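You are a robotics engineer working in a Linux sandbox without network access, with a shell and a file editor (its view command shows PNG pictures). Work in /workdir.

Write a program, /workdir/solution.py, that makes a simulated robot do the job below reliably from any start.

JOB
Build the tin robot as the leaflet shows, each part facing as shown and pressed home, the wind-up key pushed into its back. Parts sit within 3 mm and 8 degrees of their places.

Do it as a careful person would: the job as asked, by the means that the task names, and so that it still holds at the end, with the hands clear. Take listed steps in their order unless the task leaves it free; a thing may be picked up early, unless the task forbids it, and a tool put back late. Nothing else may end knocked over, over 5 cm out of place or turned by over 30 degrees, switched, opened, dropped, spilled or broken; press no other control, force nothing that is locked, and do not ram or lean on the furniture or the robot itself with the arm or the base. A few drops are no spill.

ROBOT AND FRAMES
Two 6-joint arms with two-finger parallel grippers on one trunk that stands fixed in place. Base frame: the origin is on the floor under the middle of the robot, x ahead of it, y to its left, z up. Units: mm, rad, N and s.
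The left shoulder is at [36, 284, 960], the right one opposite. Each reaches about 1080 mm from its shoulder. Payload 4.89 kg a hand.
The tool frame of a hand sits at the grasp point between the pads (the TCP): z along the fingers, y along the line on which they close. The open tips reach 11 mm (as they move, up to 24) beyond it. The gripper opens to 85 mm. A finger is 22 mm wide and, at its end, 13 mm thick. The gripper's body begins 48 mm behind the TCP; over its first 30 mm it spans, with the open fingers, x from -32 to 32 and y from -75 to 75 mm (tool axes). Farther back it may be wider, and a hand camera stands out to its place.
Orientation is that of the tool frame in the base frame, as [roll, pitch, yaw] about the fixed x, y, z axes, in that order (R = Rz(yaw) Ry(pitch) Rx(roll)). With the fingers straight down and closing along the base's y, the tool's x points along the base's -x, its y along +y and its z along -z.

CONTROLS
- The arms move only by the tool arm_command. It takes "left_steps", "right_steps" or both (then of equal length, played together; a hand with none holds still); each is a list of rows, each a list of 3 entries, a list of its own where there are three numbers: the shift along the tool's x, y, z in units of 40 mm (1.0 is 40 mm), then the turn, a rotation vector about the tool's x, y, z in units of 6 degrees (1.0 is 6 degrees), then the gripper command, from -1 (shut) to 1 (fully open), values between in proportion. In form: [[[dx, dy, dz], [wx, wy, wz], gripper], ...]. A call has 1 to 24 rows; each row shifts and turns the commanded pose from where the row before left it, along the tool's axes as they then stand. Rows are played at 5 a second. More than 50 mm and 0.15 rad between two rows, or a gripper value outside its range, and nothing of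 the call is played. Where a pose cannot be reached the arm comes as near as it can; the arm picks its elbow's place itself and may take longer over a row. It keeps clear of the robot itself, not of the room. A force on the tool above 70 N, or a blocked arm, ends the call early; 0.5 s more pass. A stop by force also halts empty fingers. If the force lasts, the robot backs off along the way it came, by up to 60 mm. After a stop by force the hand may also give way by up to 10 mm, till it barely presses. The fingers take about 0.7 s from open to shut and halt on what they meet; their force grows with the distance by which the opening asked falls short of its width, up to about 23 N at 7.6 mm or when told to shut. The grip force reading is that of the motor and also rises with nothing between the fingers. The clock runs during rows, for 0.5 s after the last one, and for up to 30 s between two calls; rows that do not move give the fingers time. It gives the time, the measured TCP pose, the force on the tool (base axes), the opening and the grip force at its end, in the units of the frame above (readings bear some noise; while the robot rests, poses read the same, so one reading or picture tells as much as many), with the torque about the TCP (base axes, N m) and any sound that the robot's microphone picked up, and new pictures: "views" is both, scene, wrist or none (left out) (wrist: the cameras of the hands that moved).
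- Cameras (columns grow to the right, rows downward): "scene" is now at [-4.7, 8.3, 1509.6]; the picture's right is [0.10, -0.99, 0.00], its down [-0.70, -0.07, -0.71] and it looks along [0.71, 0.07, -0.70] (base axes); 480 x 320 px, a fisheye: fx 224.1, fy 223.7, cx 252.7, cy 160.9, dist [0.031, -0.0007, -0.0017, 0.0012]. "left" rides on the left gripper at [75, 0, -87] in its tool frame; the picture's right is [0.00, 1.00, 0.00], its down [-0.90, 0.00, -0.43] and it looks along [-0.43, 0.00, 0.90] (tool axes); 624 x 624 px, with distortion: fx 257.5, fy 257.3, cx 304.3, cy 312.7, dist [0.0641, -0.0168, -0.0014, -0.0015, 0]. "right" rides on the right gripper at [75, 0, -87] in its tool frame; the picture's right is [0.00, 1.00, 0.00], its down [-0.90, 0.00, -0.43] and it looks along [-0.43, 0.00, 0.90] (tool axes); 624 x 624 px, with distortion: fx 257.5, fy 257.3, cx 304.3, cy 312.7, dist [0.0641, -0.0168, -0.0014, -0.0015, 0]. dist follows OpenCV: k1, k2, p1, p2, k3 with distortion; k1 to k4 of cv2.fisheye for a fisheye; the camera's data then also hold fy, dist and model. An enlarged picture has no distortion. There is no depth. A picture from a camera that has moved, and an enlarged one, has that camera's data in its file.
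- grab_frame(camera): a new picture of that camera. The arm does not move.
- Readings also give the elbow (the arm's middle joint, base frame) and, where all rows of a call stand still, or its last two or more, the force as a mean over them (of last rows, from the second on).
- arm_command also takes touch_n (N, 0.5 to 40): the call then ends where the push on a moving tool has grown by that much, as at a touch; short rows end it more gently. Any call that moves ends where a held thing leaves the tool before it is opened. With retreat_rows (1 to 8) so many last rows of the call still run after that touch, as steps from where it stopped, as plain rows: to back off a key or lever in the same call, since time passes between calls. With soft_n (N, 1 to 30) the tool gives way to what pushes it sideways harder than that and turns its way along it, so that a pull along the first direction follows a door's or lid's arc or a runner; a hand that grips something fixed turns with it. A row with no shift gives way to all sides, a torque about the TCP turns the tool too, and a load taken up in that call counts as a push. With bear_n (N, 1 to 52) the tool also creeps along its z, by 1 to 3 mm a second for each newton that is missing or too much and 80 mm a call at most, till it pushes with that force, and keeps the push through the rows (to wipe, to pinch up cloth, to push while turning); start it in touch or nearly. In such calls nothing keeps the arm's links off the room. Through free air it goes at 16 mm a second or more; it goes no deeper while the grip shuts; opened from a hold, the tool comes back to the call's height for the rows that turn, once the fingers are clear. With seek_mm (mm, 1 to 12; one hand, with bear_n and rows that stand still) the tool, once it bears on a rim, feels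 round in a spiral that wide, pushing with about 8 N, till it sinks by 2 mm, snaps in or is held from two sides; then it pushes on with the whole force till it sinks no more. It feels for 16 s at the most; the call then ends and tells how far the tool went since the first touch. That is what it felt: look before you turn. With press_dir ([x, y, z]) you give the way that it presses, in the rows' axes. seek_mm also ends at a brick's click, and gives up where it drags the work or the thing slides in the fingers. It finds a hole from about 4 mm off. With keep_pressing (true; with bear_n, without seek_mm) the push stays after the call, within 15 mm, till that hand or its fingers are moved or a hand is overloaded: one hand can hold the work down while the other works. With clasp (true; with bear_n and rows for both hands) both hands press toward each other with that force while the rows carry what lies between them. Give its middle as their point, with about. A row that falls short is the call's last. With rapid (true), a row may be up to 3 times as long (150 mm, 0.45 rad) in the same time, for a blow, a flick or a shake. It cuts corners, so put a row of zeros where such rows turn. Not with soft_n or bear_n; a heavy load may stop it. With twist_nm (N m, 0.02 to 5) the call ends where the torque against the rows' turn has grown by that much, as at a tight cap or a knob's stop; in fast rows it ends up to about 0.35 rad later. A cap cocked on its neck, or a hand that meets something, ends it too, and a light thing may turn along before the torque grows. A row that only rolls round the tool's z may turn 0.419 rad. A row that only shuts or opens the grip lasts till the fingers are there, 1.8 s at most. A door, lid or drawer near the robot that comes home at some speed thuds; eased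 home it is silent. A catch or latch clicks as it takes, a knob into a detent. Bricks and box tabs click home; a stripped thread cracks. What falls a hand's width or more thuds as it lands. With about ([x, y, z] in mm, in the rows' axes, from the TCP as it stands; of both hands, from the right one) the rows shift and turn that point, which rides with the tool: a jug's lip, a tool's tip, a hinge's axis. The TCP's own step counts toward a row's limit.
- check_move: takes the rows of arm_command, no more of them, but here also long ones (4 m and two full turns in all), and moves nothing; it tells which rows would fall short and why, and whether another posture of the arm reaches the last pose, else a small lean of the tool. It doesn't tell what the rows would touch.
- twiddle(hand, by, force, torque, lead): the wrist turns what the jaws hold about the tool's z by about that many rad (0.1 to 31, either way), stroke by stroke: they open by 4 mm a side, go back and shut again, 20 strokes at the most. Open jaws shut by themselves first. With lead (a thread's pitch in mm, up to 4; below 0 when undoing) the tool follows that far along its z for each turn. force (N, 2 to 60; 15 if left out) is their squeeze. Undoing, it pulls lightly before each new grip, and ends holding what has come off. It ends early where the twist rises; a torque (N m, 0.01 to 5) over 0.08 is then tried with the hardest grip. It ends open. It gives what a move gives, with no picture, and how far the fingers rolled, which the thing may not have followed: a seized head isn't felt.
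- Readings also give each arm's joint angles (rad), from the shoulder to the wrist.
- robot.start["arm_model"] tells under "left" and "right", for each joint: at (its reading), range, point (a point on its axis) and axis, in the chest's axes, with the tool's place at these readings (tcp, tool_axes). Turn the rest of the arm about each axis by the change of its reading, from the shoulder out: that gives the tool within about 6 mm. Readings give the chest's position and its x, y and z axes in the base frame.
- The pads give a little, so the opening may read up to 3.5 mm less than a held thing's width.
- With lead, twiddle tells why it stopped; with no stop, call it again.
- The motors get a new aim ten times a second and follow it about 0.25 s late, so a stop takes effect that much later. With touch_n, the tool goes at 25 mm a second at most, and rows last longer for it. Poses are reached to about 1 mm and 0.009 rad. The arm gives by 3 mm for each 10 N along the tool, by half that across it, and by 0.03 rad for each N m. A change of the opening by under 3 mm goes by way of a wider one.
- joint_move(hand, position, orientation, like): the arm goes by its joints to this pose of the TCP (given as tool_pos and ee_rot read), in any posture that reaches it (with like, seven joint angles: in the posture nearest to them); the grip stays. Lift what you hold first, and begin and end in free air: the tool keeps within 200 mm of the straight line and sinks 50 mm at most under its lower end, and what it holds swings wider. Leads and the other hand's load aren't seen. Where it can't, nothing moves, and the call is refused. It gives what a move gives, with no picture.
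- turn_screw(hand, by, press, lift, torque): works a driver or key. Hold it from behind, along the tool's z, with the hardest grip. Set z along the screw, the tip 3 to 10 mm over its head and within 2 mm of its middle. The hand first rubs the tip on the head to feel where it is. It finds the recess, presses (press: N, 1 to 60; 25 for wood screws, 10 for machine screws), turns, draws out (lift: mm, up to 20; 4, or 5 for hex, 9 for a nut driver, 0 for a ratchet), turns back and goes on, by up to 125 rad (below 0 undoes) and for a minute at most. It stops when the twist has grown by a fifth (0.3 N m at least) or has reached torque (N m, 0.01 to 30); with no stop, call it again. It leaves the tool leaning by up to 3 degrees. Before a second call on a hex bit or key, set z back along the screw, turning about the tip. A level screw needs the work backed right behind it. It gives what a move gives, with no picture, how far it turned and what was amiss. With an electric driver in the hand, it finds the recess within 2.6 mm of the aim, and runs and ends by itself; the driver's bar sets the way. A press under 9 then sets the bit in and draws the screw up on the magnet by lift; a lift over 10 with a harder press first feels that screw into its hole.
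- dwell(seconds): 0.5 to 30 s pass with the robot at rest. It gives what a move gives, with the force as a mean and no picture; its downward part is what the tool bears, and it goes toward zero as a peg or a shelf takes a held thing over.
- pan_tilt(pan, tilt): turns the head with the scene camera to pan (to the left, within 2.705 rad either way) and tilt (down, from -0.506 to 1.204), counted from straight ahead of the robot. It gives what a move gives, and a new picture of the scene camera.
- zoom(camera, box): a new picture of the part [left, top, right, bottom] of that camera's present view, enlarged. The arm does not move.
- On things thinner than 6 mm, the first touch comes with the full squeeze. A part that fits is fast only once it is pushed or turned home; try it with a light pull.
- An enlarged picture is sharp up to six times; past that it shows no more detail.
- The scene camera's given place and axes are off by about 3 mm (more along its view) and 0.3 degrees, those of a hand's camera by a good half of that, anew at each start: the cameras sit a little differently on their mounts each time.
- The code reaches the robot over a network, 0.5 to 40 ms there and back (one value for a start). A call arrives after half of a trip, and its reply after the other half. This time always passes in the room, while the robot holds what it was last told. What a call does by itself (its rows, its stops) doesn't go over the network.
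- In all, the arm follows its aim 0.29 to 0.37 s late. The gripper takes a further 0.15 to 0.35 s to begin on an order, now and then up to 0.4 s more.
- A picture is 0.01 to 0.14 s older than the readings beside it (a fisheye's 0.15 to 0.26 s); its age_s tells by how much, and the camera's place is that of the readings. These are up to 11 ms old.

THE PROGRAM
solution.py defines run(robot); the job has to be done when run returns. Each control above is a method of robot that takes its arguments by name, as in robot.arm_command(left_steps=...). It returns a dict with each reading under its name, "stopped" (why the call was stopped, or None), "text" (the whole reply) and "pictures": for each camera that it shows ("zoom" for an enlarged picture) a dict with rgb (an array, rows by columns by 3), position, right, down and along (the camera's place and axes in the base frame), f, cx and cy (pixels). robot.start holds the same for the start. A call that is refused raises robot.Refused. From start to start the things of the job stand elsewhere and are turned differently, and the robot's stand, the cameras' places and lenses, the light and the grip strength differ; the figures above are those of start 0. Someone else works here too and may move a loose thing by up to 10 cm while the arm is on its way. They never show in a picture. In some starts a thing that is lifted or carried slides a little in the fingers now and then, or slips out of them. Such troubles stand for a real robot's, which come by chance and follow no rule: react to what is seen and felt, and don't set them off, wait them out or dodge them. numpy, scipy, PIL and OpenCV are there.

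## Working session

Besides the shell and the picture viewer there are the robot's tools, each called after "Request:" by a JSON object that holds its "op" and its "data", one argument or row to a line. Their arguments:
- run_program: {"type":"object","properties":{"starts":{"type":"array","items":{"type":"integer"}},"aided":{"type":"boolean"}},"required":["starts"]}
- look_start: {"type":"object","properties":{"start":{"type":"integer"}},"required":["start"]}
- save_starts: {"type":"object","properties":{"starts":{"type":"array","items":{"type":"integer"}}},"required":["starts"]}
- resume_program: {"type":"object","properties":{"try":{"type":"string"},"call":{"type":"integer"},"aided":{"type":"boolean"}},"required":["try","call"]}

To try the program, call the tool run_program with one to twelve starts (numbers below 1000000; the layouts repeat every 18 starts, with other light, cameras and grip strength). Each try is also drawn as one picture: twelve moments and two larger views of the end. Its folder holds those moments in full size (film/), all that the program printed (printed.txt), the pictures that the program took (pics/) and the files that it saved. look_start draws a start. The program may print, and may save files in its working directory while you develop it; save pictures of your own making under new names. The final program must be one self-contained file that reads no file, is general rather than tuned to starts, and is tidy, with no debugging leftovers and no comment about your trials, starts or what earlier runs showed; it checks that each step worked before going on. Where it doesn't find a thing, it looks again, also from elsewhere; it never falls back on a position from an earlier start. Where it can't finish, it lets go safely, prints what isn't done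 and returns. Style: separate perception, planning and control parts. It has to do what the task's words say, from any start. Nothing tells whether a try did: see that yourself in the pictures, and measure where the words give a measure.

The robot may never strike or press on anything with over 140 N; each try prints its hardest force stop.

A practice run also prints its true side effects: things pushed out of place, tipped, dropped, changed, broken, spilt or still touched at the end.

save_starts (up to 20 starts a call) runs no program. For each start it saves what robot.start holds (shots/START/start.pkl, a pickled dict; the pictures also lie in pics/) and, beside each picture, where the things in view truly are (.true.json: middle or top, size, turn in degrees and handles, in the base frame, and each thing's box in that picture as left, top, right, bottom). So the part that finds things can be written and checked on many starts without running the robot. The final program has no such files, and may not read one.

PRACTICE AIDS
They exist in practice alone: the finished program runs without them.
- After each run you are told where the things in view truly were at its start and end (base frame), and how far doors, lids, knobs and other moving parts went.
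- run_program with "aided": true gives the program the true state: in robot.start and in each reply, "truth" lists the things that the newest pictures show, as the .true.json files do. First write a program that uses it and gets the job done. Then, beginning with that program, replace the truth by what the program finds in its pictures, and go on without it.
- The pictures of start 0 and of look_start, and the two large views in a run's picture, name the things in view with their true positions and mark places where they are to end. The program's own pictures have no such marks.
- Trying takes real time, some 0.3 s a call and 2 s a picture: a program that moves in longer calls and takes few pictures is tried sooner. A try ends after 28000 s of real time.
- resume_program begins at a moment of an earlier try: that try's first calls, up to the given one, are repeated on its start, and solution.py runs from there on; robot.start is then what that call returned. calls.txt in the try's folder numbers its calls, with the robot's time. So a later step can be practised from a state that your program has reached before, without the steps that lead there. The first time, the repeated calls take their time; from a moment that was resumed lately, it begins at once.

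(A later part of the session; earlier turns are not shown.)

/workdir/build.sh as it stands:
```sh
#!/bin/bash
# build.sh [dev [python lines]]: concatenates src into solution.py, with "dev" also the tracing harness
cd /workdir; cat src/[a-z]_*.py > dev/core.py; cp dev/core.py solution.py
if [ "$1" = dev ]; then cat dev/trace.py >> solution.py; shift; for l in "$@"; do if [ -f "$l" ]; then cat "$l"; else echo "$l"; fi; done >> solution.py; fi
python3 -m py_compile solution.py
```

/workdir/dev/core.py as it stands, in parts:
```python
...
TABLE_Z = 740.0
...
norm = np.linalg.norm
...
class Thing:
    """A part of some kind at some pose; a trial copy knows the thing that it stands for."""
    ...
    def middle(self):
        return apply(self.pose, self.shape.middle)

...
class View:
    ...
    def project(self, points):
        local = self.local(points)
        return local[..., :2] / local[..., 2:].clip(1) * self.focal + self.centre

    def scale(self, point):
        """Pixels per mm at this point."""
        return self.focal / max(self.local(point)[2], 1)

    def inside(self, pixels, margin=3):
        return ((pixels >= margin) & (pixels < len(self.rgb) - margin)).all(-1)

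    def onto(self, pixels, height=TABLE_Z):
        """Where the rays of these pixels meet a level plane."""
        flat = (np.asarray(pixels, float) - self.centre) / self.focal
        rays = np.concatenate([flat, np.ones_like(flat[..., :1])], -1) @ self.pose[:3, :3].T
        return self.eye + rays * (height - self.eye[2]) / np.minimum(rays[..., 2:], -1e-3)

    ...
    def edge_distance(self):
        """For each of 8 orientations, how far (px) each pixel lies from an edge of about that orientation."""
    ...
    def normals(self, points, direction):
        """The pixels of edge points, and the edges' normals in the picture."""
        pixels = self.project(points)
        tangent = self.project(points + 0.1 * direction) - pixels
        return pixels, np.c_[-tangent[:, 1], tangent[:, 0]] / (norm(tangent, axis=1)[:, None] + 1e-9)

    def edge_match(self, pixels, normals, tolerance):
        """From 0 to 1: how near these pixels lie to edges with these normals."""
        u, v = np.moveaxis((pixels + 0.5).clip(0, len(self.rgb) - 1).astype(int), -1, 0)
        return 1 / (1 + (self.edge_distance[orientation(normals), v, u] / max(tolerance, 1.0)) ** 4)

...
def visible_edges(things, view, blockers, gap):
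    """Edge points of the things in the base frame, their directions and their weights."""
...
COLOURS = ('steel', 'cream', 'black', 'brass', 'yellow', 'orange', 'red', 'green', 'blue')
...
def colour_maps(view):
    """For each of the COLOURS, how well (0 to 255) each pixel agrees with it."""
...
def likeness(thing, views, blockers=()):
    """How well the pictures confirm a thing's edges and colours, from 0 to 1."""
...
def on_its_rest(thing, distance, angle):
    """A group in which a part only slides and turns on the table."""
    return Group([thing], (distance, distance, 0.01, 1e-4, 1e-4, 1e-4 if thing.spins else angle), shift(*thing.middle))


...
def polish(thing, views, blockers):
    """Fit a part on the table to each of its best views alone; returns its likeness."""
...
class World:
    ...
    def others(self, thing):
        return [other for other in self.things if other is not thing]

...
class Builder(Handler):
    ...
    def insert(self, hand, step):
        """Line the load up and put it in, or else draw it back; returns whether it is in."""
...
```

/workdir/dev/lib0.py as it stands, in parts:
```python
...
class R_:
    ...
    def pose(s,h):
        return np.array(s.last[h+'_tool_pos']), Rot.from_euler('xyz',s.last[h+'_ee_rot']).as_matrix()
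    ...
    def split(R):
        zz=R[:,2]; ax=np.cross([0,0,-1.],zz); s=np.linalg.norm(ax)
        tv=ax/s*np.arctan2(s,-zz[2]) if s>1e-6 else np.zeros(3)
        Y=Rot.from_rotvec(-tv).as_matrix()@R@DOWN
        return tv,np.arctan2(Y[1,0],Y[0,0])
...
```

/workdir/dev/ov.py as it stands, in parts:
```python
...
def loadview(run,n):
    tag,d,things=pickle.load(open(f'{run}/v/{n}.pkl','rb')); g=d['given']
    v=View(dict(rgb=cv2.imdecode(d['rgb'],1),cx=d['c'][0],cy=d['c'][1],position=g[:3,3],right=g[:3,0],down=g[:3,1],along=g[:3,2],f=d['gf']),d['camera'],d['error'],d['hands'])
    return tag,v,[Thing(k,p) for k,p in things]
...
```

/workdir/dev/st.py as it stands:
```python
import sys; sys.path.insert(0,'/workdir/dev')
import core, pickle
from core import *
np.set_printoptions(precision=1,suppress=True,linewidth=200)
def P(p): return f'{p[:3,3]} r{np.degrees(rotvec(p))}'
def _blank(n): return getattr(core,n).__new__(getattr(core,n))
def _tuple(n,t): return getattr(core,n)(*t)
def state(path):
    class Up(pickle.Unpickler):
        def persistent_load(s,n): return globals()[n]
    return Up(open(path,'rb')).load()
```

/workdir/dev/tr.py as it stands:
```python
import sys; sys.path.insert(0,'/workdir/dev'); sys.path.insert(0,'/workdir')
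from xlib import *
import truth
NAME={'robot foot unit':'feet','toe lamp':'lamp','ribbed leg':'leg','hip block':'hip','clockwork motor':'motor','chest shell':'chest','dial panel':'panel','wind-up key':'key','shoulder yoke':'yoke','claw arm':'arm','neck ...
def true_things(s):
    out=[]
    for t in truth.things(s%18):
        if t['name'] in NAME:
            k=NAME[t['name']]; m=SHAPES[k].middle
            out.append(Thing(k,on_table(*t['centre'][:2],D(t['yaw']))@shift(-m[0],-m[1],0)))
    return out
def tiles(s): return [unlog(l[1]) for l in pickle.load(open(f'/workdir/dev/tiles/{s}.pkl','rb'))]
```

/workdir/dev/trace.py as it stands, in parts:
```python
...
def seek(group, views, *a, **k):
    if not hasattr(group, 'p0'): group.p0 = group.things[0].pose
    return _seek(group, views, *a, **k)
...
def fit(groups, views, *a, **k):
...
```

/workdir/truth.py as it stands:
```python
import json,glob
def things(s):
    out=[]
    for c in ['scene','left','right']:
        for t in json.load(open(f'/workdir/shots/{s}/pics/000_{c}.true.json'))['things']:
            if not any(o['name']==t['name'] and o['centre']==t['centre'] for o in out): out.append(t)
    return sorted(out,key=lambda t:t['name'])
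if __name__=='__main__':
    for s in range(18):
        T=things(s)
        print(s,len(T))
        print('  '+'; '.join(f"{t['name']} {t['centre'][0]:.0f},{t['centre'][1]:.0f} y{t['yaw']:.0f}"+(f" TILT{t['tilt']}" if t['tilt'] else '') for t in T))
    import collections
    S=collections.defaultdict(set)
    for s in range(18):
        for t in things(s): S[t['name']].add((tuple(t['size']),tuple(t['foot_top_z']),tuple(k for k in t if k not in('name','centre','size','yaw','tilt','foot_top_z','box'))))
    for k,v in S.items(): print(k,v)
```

```bash
cd /workdir; python3 dev/ov.py runs/028_start5 "[121,122,19,20,132,133]" 3 480; cp /tmp/ov.png /tmp/a.png; python3 dev/ov.py runs/028_start6 "[246,247,117,118,115,116]" 3 480; cp /tmp/ov.png /tmp/b.png
```

```text
(no output)
```

View /tmp/a.png

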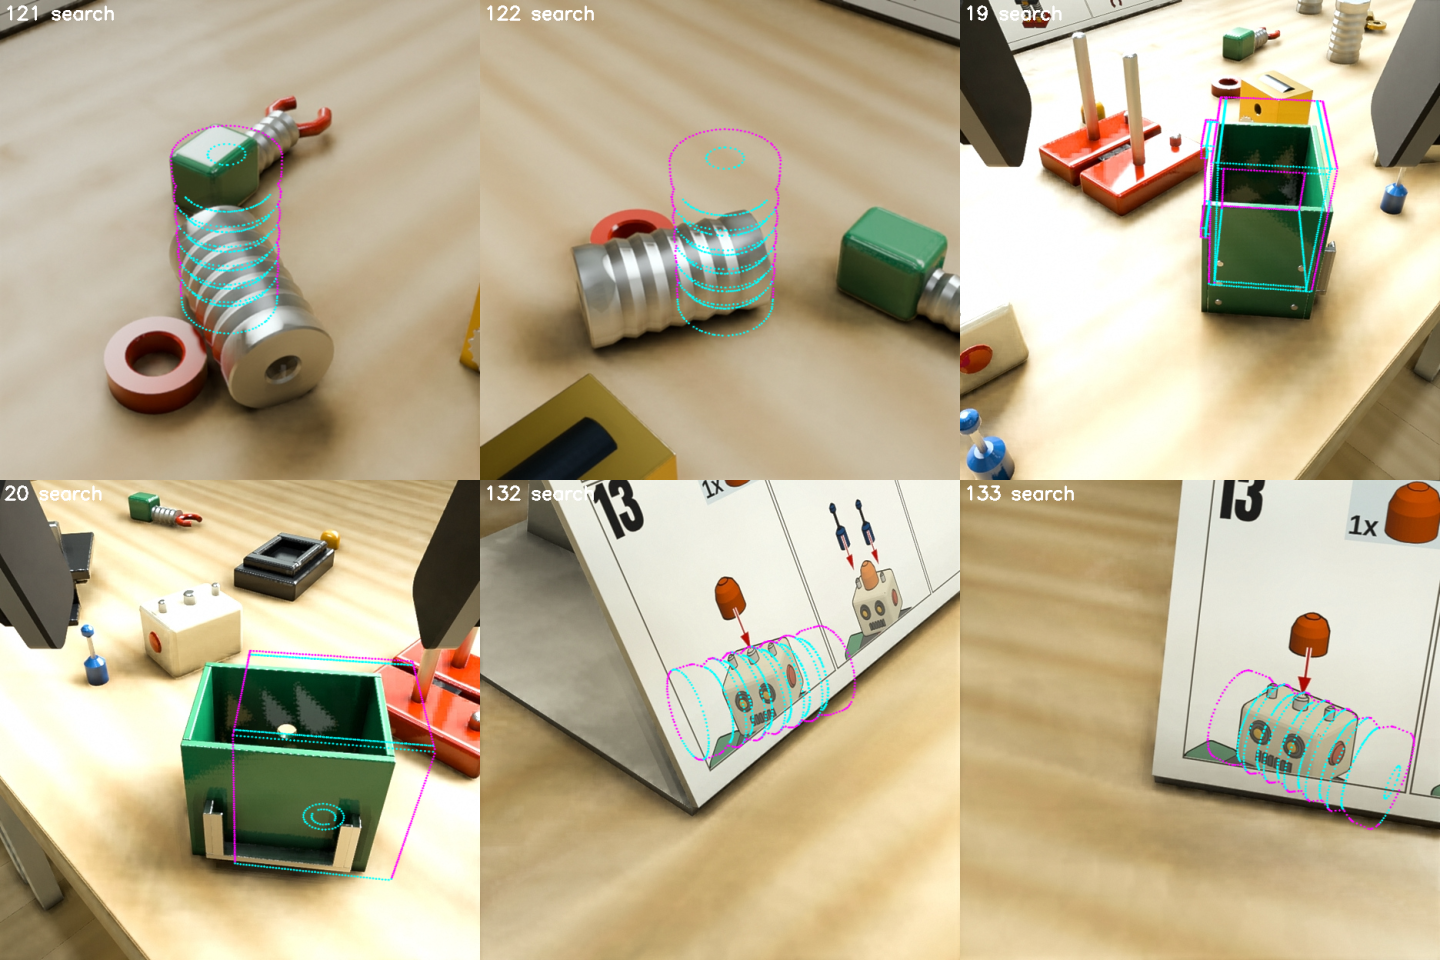

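View /tmp/b.png

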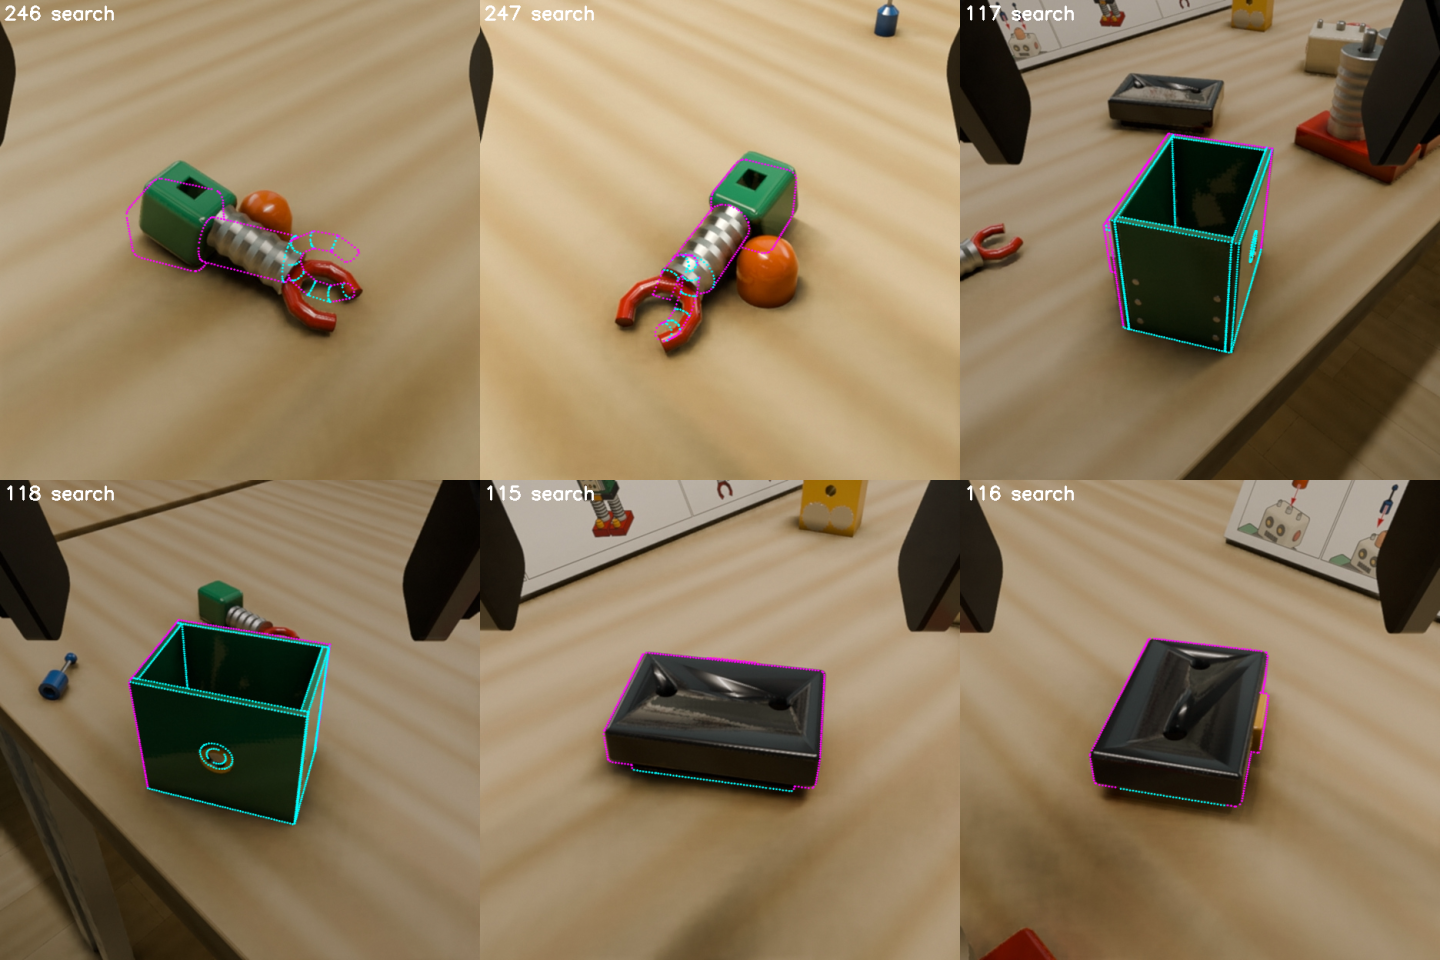

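```bash
cd /workdir; ./build.sh; cat > dev/cases.py <<'EOF'
"""Saved searches of earlier tries: (run, kind, wide views, close views, known things, found thing)."""
import sys; sys.path.insert(0,'/workdir/dev')
from st import *
from ov import loadview, draw
import glob, os, ast
def cases(runs):
    for run in runs:
        lines=open(f'{run}/trace.txt').read().split('\n'); wide=None
        states=sorted(int(os.path.basename(p)[1:-4]) for p in glob.glob(f'{run}/s*.pkl'))
        for l in lines:
            m=re.match(r"\[\d+ c(\d+)\]   find (\[.*?\]) (\[.*?\]) (.*)",l)
            if not m: continue
            c,kinds,idx=int(m[1]),eval(m[2]),eval(m[3])
            if len(idx)==8: wide=idx; continue
            if len(idx)!=2 or len(kinds)!=1: continue
            nxt=[s for s in states if s>=c]
            if not nxt: continue
            w=state(f'{run}/s{nxt[0]}.pkl')['world']
            T=loadview(run,idx[0])[2]
            v=loadview(run,idx[0])[1]
            centre=T[0].middle if T else v.onto(v.centre*0+len(v.rgb)/2,TABLE_Z+15)
            same=[t for t in w.loose if t.kind==kinds[0]]
            gone=min(same,key=lambda t:norm(t.middle-centre)) if same and (kinds[0] not in w.missing) else None
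            yield dict(run=run,kind=kinds[0],wide=wide,close=idx,known=[t for t in w.things if t is not gone],found=T[0] if T else None,centre=centre,room=w.room,text=m[4])
RUNS=sorted(glob.glob('/workdir/runs/02[6-9]_*')+glob.glob('/workdir/runs/0[3-9]?_*'))
if __name__=='__main__':
    for c in cases(RUNS):
        V=[loadview(c['run'],n)[1] for n in c['close']]; t=c['found']
        if not t: print(c['run'][-10:],c['kind'],c['close'],'none'); continue
        g=on_its_rest(t,2.0,0.05); seek(g,V,c['known'],600); fit([g],V,c['known'],reach=0.5)
        print(c['run'][-10:],c['kind'],c['close'],t.middle[:2],t.pose[2,:3],c['text'][-8:],f'like {likeness(t,V,c["known"]):.2f} share {g.share:.2f}',flush=True)
EOF
python3 dev/cases.py
```

```text
026_start0 feet [29, 30] [770.5 -21.5] [-0. -0.  1.] (0.75))] like 0.77 share 0.56
027_start1 leg [45, 46] [ 860. -171.] [ 0. -0.  1.] (0.83))] like 0.83 share 0.43
027_start1 arm [94, 95] [816.2 309.8] [-0.  0.  1.] (0.84))] like 0.84 share 0.43
027_start2 arm [85, 86] [ 725.4 -376.3] [ 1. -0. -0.] (0.89))] like 0.88 share 0.39
027_start3 feet [35, 36] [867.7 108.7] [-0.  0.  1.] (0.73))] like 0.75 share 0.59
027_start3 collar [66, 67] [836.1  57.3] [ 0. -0.  1.] (0.75))] like 0.77 share 0.67
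027_start3 hip [68, 69] [774.1 176.5] [-0. -0. -1.] (0.67))] like 0.68 share 0.38
027_start4 panel [62, 63] [ 801.6 -367. ] [-0.  0.  1.] (0.82))] like 0.83 share 0.51
027_start4 yoke [85, 86] [998.  100.8] [-0.  0.  1.] (0.81))] like 0.81 share 0.54
028_start5 chest [19, 20] [676.1  63.6] [-1.  0.  0.] (0.55))] like 0.50 share 0.16
028_start5 lamp [32, 33] [855.5  34.6] [-0. -0.  1.] (0.79))] like 0.80 share 0.66
028_start5 chest [34, 35] [663.  71.] [ 0. -0.  1.] (0.86))] like 0.87 share 0.45
028_start5 aerial [46, 47] [ 713.3 -181.9] [0. 0. 1.] (0.84))] like 0.85 share 0.66
028_start5 feet [59, 60] [784.2  60.5] [-0. -0.  1.] (0.77))] like 0.78 share 0.60
028_start5 lamp [72, 73] [858.5  40.1] [-0. -0. -1.] (0.79))] like 0.77 share 0.38
028_start5 lamp [83, 84] [850.7  24.3] [ 0.  1. -0.] (0.69))] like 0.69 share 0.60
028_start5 leg [110, 111] [ 789.1 -162.7] [ 0.  1. -0.] (0.77))] like 0.77 share 0.38
028_start5 leg [121, 122] [ 822.9 -108.3] [ 0. -0.  1.] (0.52))] like 0.49 share 0.21
028_start5 leg [132, 133] [1024.3  137. ] [-0.  1. -0.] (0.51))] like 0.50 share 0.16
028_start5 leg [142, 143] [ 822.8 -108.2] [-0.  0.  1.] (0.52))] like 0.52 share 0.21
028_start5 leg [153, 154] [ 823.  -108.1] [-0.  0.  1.] (0.53))] like 0.51 share 0.20
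028_start5 leg [164, 165] [1023.9  136.7] [ 0.  1. -0.] (0.51))] like 0.50 share 0.18
028_start5 head [174, 175] [723.2 201.5] [-0.  0.  1.] (0.74))] like 0.74 share 0.45
028_start5 leg [177, 178] [1027.6  151.4] [ 0.  1. -0.] (0.53))] like 0.51 share 0.13
028_start6 aerial [29, 30] [794.3 110.5] [0. 0. 1.] (0.87))] like 0.87 share 0.60
028_start6 feet [40, 41] [685.4  84.4] [-0.  0.  1.] (0.83))] like 0.84 share 0.66
028_start6 lamp [53, 54] [ 806.8 -380.9] [0. 0. 1.] (0.95))] like 0.96 share 0.65
028_start6 lamp [64, 65] [ 765.9 -281.4] [0. 0. 1.] (0.95))] like 0.97 share 0.77
028_start6 leg [83, 84] [862.9 263. ] [0. 0. 1.] (0.78))] like 0.80 share 0.48
028_start6 leg [94, 95] [729.6 130. ] [-0.  0.  1.] (0.73))] like 0.73 share 0.46
028_start6 aerial [113, 114] [623.7 355.5] [ 0.   1.  -0.1] (0.88))] like 0.86 share 0.41
028_start6 hip [115, 116] [793.2 118.7] [ 0. -0. -1.] (0.72))] like 0.71 share 0.53
028_start6 chest [117, 118] [649.6 235.2] [ 0.  0. -1.] (0.91))] like 0.92 share 0.48
028_start6 hip [130, 131] [743.1 239.7] [ 0. -0.  1.] (0.69))] like 0.71 share 0.43
028_start6 arm [133, 134] [743.5 340.1] [ 0. -0.  1.] (0.84))] like 0.84 share 0.44
028_start6 hip [144, 145] [746.2 232.8] [0. 0. 1.] (0.69))] like 0.71 share 0.46
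028_start6 motor [162, 163] [694.8 141.1] [ 0. -1.  0.] 4(0.8))] like 0.80 share 0.54
028_start6 chest [181, 182] [740.2 209.9] [-0. -1. -0.] (0.79))] like 0.79 share 0.40
028_start6 chest [192, 193] [686.6 166.8] [-0. -1. -0.] 4(0.8))] like 0.80 share 0.35
028_start6 yoke [224, 225] [ 650.7 -137.7] [ 0. -0.  1.] 4(0.7))] like 0.69 share 0.58
028_start6 beacon [244, 245] [ 836.9 -420.6] [ 0. -0.  1.] (0.87))] like 0.93 share 0.54
028_start6 arm [246, 247] [ 832.1 -405.8] [-1. -0.  0.] (0.61))] like 0.57 share 0.23
028_start6 arm [257, 258] [ 828.3 -401.7] [-1. -0. -0.] (0.59))] like 0.57 share 0.23
028_start6 arm [268, 269] [ 833.5 -405.4] [-1. -0.  0.] (0.62))] like 0.57 share 0.22
028_start6 arm [279, 280] [ 828.2 -401.9] [-1. -0. -0.] (0.58))] like 0.56 share 0.23
028_start6 arm [290, 291] [ 827.8 -401.4] [-1. -0. -0.] (0.63))] like 0.57 share 0.23
028_start6 arm [301, 302] [ 831.8 -406.1] [-1. -0.  0.] 4(0.6))] like 0.59 share 0.24
028_start6 arm [312, 313] [ 833.4 -405.2] [-1. -0.  0.] (0.59))] like 0.57 share 0.24
```

```bash
cd /workdir; python3 dev/ov.py runs/028_start5 "[72,73,-74,83,84,110]" 3 480; sed -n 60,82p runs/028_start5/trace.txt | cut -c1-220
```

```text
[339 c160]   SLIP lamp w 0.1 [812.3  43.7 899.4]
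[339 c160] TROUBLE in go the lamp slipped
[339 c160] == state look_around call 160 cpu 68
[356 c175]   find ['lamp'] [64, 65, 66, 67, 68, 69, 70, 71] [('lamp 859.5,38.4,-151', np.float64(0.75))]
[366 c179]   find ['lamp'] [72, 73] [('lamp 855.0,41.7,123 up[-0. -0. -1.]', np.float64(0.79))]
[366 c179] found feet 731.1,45.1,-91; lamp 855.0,41.7,123 up[-0. -0. -1.] 
[377 c183]   fit take [74] lamp 0.36/83 [ 0.  -3.8 -0. ] r[-0. -0.  0.]
[383 c185]   took lamp 855.0,37.9,-27 up[ 0.  0. -1.] left w 15.2 (17.9) tilt 45 [-0.3  0.   0.5] r[0. 0. 0.]
[383 c185]   put lamp 890.0,-30.0,-0 up[-0.  1.  0.] tilt 45
[383 c185]   INJECT lamp row 10 of 24 [857.4  13.1 900. ] from [846.6  20.7 767.4]
[383 c186]    > l {} [-0.9 -0.2 -0.1] w 29.1 z 900.3 heard: thud 
[388 c187]   SLIP lamp w 0.1 [871.6   3.7 899.9]
[388 c187] TROUBLE in go the lamp slipped
[388 c187] == state look_around call 187 cpu 74
[405 c202]   find ['lamp'] [75, 76, 77, 78, 79, 80, 81, 82] [('lamp 850.1,24.0,61 up[-0.  1. -0.]', np.float64(0.68))]
[418 c207]   find ['lamp'] [83, 84] [('lamp 850.7,24.2,62 up[ 0.  1. -0.]', np.float64(0.69))]
[418 c207] found lamp 850.7,24.2,62 up[ 0.  1. -0.] 
[423 c209]   fit take [85] lamp 0.63/81 [-0.4  0.1 -0. ] r[ 0.  -0.  -0.7]
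[429 c211]   took lamp 850.4,24.3,61 up[ 0.  1. -0.] left w 18.1 (17.9) tilt 0 [-0.1  0.   0.6] r[0. 0. 0.]
[429 c211]   put lamp 770.0,300.0,62 up[ 0.  1. -0.] tilt 0
[434 c213]    > l {'soft_n': 30, 'touch_n': 3} [-1.6  0.3  1.6] w 18.1 z 766.4 stopped in row 22 (left hand): the force on the to 
[442 c216]   fit put_down [86] lamp 0.64/81 [ 0.5  0.6 -0. ] r[-0.  -0.  -0.1]
[442 c216] == state foundation call 216 cpu 81
```

View /tmp/ov.png

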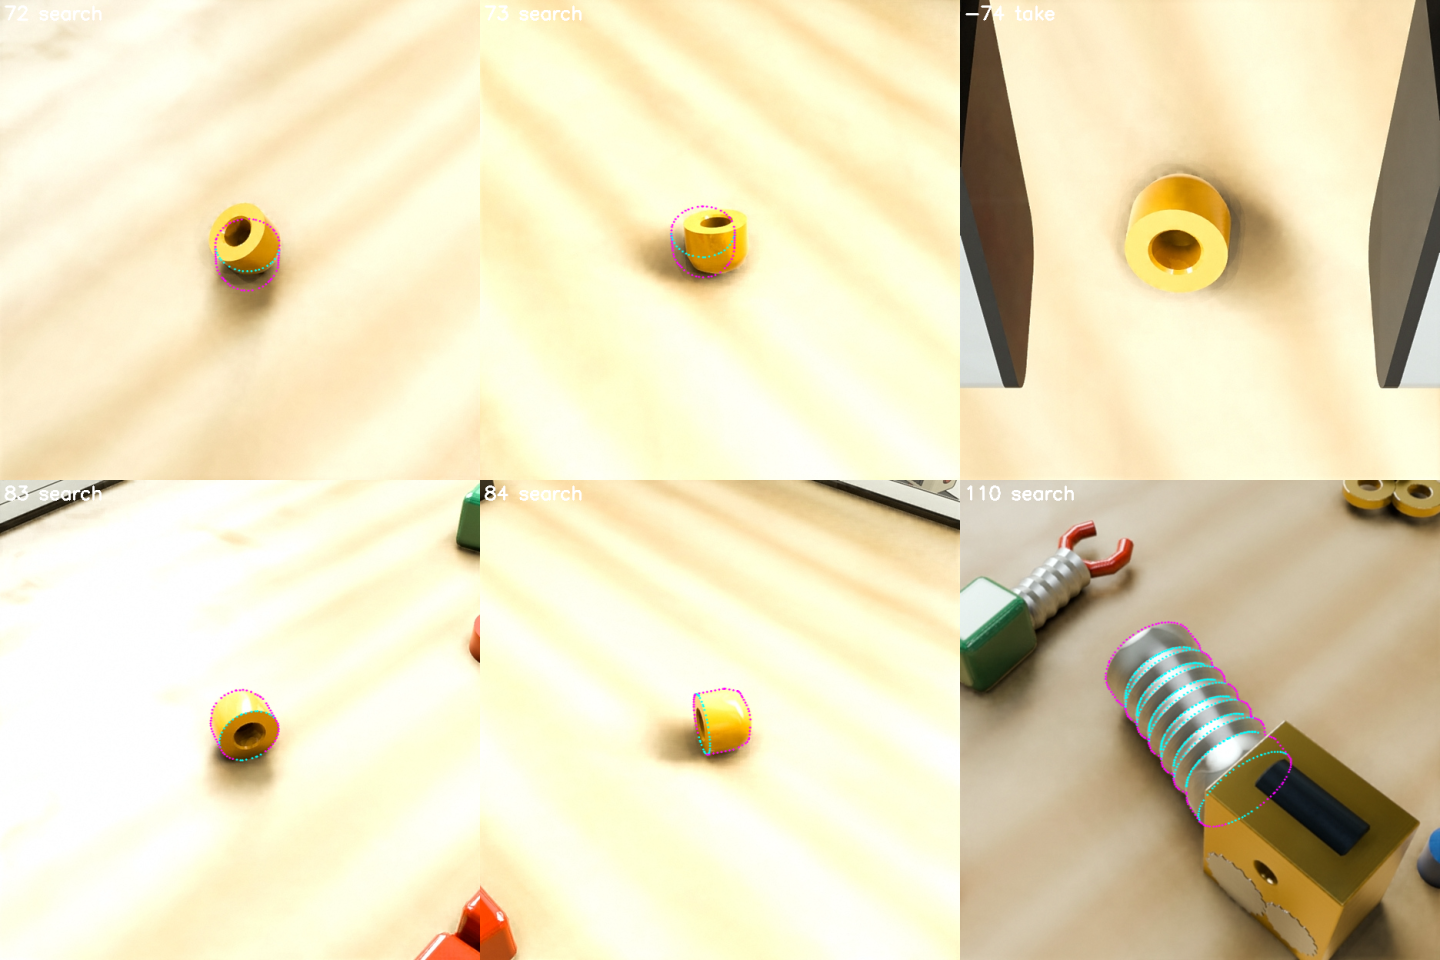

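```bash
cd /workdir; cat > /tmp/c1.py <<'EOF'
import sys; sys.path.insert(0,'/workdir/dev')
from cases import *
ims=[]
for run,idx,st in (('runs/028_start5',range(0,8),'s77'),('runs/028_start5',(18,19,20),'s77'),('runs/028_start6',range(105,113),'s282')):
    import glob
    w=state(f'{run}/{st}.pkl')['world'] if os.path.exists(f'{run}/{st}.pkl') else None
    ch=[t for t in w.loose if t.kind=='chest'][0]
    for n in idx:
        v=loadview(run,n)[1]
        px=v.project(ch.middle)
        if not v.inside(px): continue
        c=Thing('chest',ch.pose); sc=polish(c,[v],w.others(ch))
        pts,d,wt=visible_edges([c],v,w.others(ch),1.5); e=v.edge_match(*v.normals(pts,d),1.5*v.scale(c.middle))@wt/wt.sum()
        print(run,n,px,round(sc,2),'edge',round(e,2),len(v.rgb))
        r=int(60*v.scale(c.middle)); u,vv=px.astype(int)
        def crop(im): return cv2.resize(cv2.getRectSubPix(im,(2*r,2*r),(float(u),float(vv))),(300,300))[::-1,::-1]
        g=cv2.cvtColor(colour_maps(v)[COLOURS.index('green')],cv2.COLOR_GRAY2BGR); ed=cv2.cvtColor(((v.edge_distance.min(0)<0.5)*255).astype(np.uint8),cv2.COLOR_GRAY2BGR)
        ims.append(np.vstack([crop(np.ascontiguousarray(v.rgb[...,::-1])),crop(g),crop(ed)]))
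cv2.imwrite('/tmp/ov.png',np.hstack(ims))
EOF
python3 /tmp/c1.py
```

```text
Traceback (most recent call last):
  File "/tmp/c1.py", line 7, in <module>
    ch=[t for t in w.loose if t.kind=='chest'][0]
                   ^^^^^^^
AttributeError: 'NoneType' object has no attribute 'loose'
```

View /tmp/ov.png

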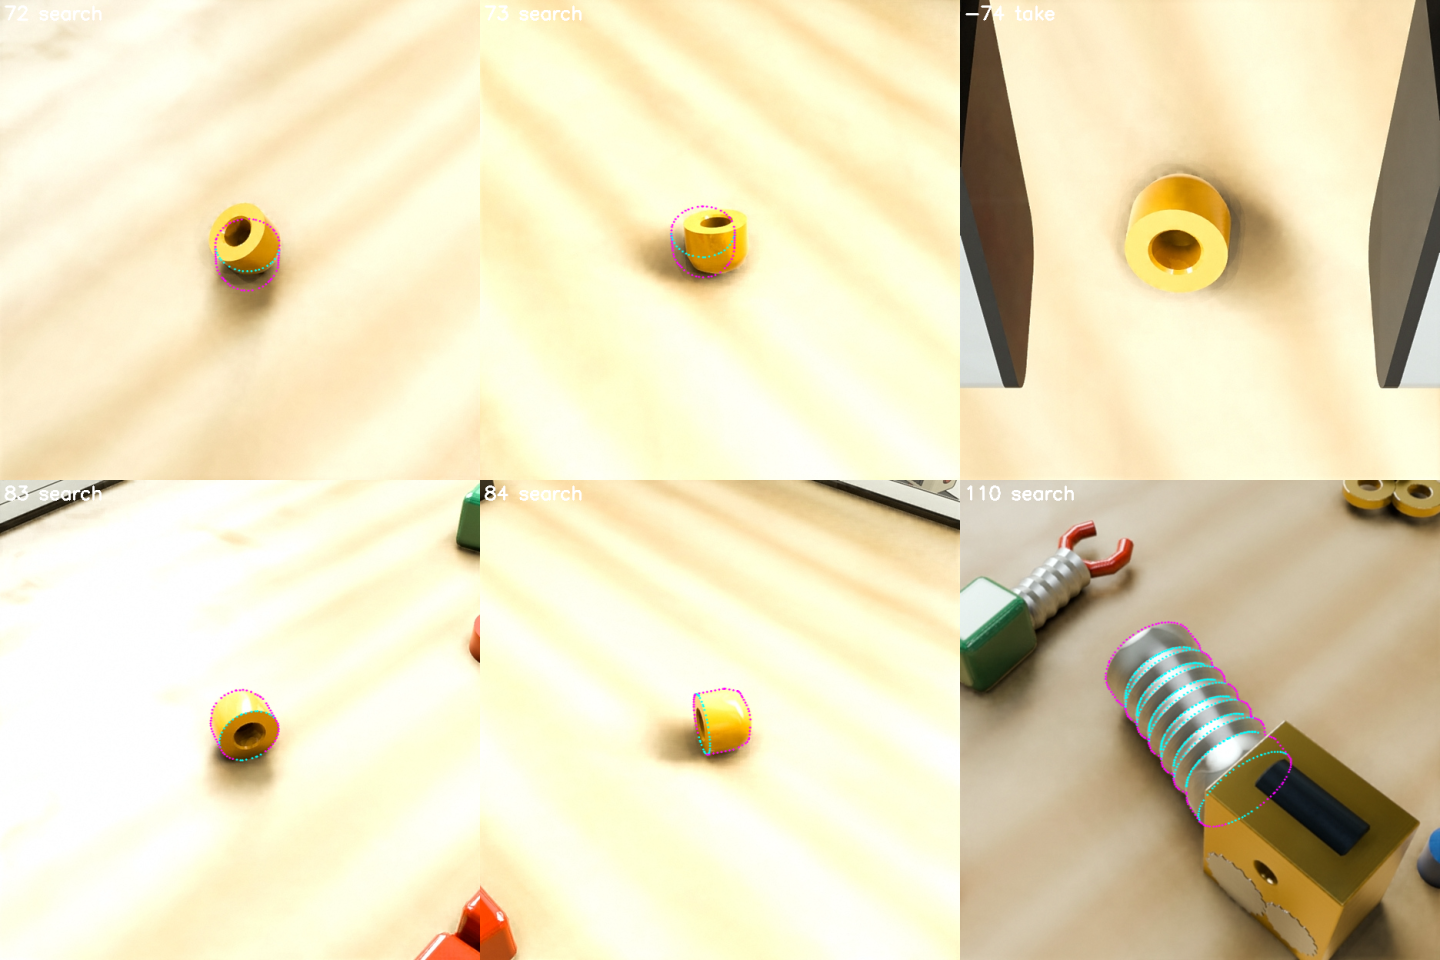

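```bash
cd /workdir; ls runs/028_start5/s*.pkl | xargs -n1 basename | tr '\n' ' '; sed -i "s/'s77'/'s114'/g" /tmp/c1.py; python3 /tmp/c1.py
```

```text
s114.pkl s120.pkl s140.pkl s152.pkl s160.pkl s187.pkl s216.pkl s235.pkl s266.pkl s283.pkl s290.pkl s309.pkl s315.pkl s335.pkl s338.pkl s357.pkl s376.pkl s379.pkl s399.pkl s402.pkl s421.pkl s445.pkl s447.pkl s51.pkl s84.pkl runs/028_start5 1 [509.1 369.1] 0.05 edge 0.02 624
runs/028_start5 7 [132.5 370.5] 0.0 edge 0.0 624
runs/028_start5 18 [110.7 190.8] 0.03 edge 0.01 624
runs/028_start6 105 [ 40.3 284.6] 0.61 edge 0.78 624
runs/028_start6 111 [463.3 282.3] 0.55 edge 0.93 624
```

```bash
cd /workdir; sed -i "s/'s114'/'s84'/g" /tmp/c1.py; sed -i "s/    for n in idx:/    if '5' in run[-1]: ch.pose=loadview(run,34)[2][0].pose\n    for n in idx:/" /tmp/c1.py; python3 /tmp/c1.py
```

```text
runs/028_start5 6 [204.  298.8] 0.61 edge 0.79 624
runs/028_start5 18 [490.5 540.3] 0.79 edge 0.87 624
runs/028_start5 19 [223.9 340.8] 0.91 edge 0.96 624
runs/028_start5 20 [254.6 244.2] 0.81 edge 0.93 624
runs/028_start6 105 [ 40.3 284.6] 0.61 edge 0.78 624
runs/028_start6 111 [463.3 282.3] 0.55 edge 0.93 624
```

View /tmp/ov.png

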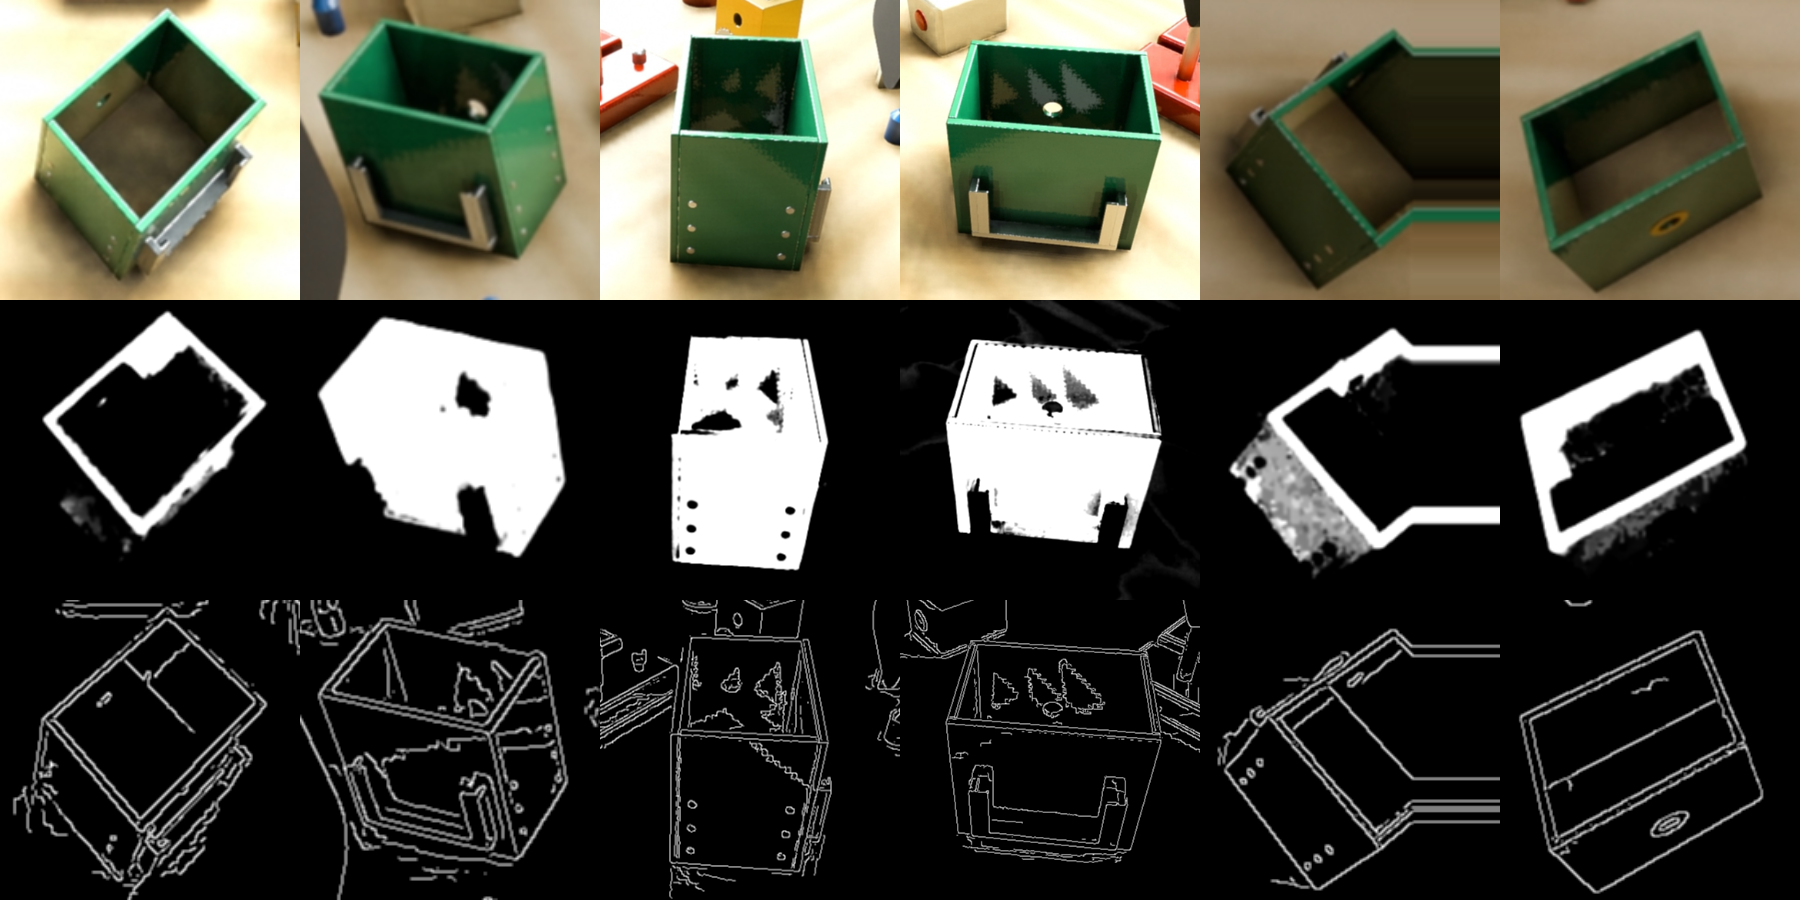

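```bash
cd /workdir; sed -n 1,22p runs/028_start5/trace.txt | cut -c1-700; python3 dev/ov.py runs/028_start5 "[4,6,-6,18]" 2 700; python3 - <<'EOF'
import sys; sys.path.insert(0,'/workdir/dev')
from tr import *
print([(t.kind,t.middle[:2].round()) for t in true_things(5)])
EOF
```

```text
[10 c12]   calib {'left': '[ 1.7  0.5 -1.7] [-0.08, 0.09, -0.12] 0.4', 'right': '[-1.4 -0.6 -1.8] [-0.22, -0.04, -0.05] 0.5'} shares hip53 lam60 yok47 arm41 mot66 bea57 pan43 arm42 lam57 aer63 key36 aer67 fee58 hea43 leg44 leg37 col54
[56 c27]   calib {'left': '[ 0.6  0.8 -2.3] [-0.11, 0.17, -0.07] 3.9', 'right': '[-1.6 -0.2 -1.4] [-0.16, 0.0, 0.0] 1.7'} shares hip51 lam60 yok48 arm42 mot56 bea57 pan46 arm44 lam36 aer58 key37 aer67 fee57 hea39 leg46 leg39 col55
[64 c29]   badge hip 851.9,239.6,-165 15 1.1
[67 c31]   badge yoke 711.5,345.8,-124 16 1.1
[70 c33]   badge head 723.4,201.1,173 17 1.09
[70 c33]   find ['chest'] [0, 1, 2, 3, 4, 5, 6, 7] []
[80 c35]   find ['chest'] [18] [('chest 673.2,104.7,132', np.float64(0.65))]
[87 c39]   find ['chest'] [19, 20] [('chest 675.1,62.4,-170 up[-1.  0.  0.]', np.float64(0.55))]
[87 c39] found hip 851.9,239.6,-165; lamp 929.9,253.5,130; yoke 711.5,345.8,-124; arm 866.9,-167.2,8; motor 736.2,-30.1,-13; beacon 1029.0,-339.8,135; panel 658.9,-77.3,52; arm 860.7,411.2,15; lamp 632.3,79.2,148; aerial 638.4,-20.2,-134; key 826.0,-319.3,29; aerial 662.8,218.8,120; feet 785.0,60.8,1; head 723.4,201.1,173; leg 788.0,-207.3,-143; leg 899.9,-313.8,-128; collar 815.9,-74.3,-72; chest 675.1,62.4,-170 up[-1.  0.  0.] 
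[97 c42]   fit take [21] motor 0.60/288 [-0.5  0.2  0. ] r[ 0.  -0.   0.2]
[103 c44]   took motor 735.7,-29.9,-13 right w 28.1 (27.8) tilt 0 [-0.3  0.   0.5] r[0. 0. 0.]
[103 c44]   put motor 740.0,-150.0,0 tilt 0
[107 c46]    > r {'soft_n': 30, 'touch_n': 3} [-0.2 -0.8 -0.3] w 28.1 z 786.1 stopped in row 22 (right hand): the force on the t 
[115 c49]   fit put_down [22] motor 0.59/288 [-0.1  0.3 -0. ] r[-0.  -0.   0.2]
[120 c51]   fit take [23] lamp 0.18/52 [ 1.8 -4.1 -0. ] r[ 0. -0.  0.]
[120 c51] TROUBLE in take the lamp is not where it should be
[120 c51] == state look_around call 51 cpu 34
[138 c67]   find ['lamp', 'chest'] [24, 25, 26, 27, 28, 29, 30, 31] [('lamp 855.0,34.4,-151', np.float64(0.74)), ('chest 663.0,70.9,-50', np.float64(0.65))]
[149 c71]   find ['lamp'] [32, 33] [('lamp 855.2,34.4,-134', np.float64(0.79))]
[160 c76]   find ['chest'] [34, 35] [('chest 662.8,70.8,-51', np.float64(0.86))]
[160 c77]   badge chest 668.2,75.2,129 36 -0.46
[160 c77] found lamp 855.2,34.4,-134; chest 662.9,70.9,-51 
[('chest', array([663.,  71.])), ('arm', array([861., 411.])), ('arm', array([ 867., -167.])), ('motor', array([736., -30.])), ('panel', array([659., -77.])), ('beacon', array([1029., -339.])), ('hip', array([851., 240.])), ('collar', array([816., -74.])), ('leg', array([ 788., -207.])), ('leg', array([ 900., -313.])), ('feet', array([785.,  61.])), ('head', array([722., 201.])), ('yoke', array([711., 346.])), ('lamp', array([930., 254.])), ('lamp', array([855.,  35.])), ('key', array([ 827., -319.]))]
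```

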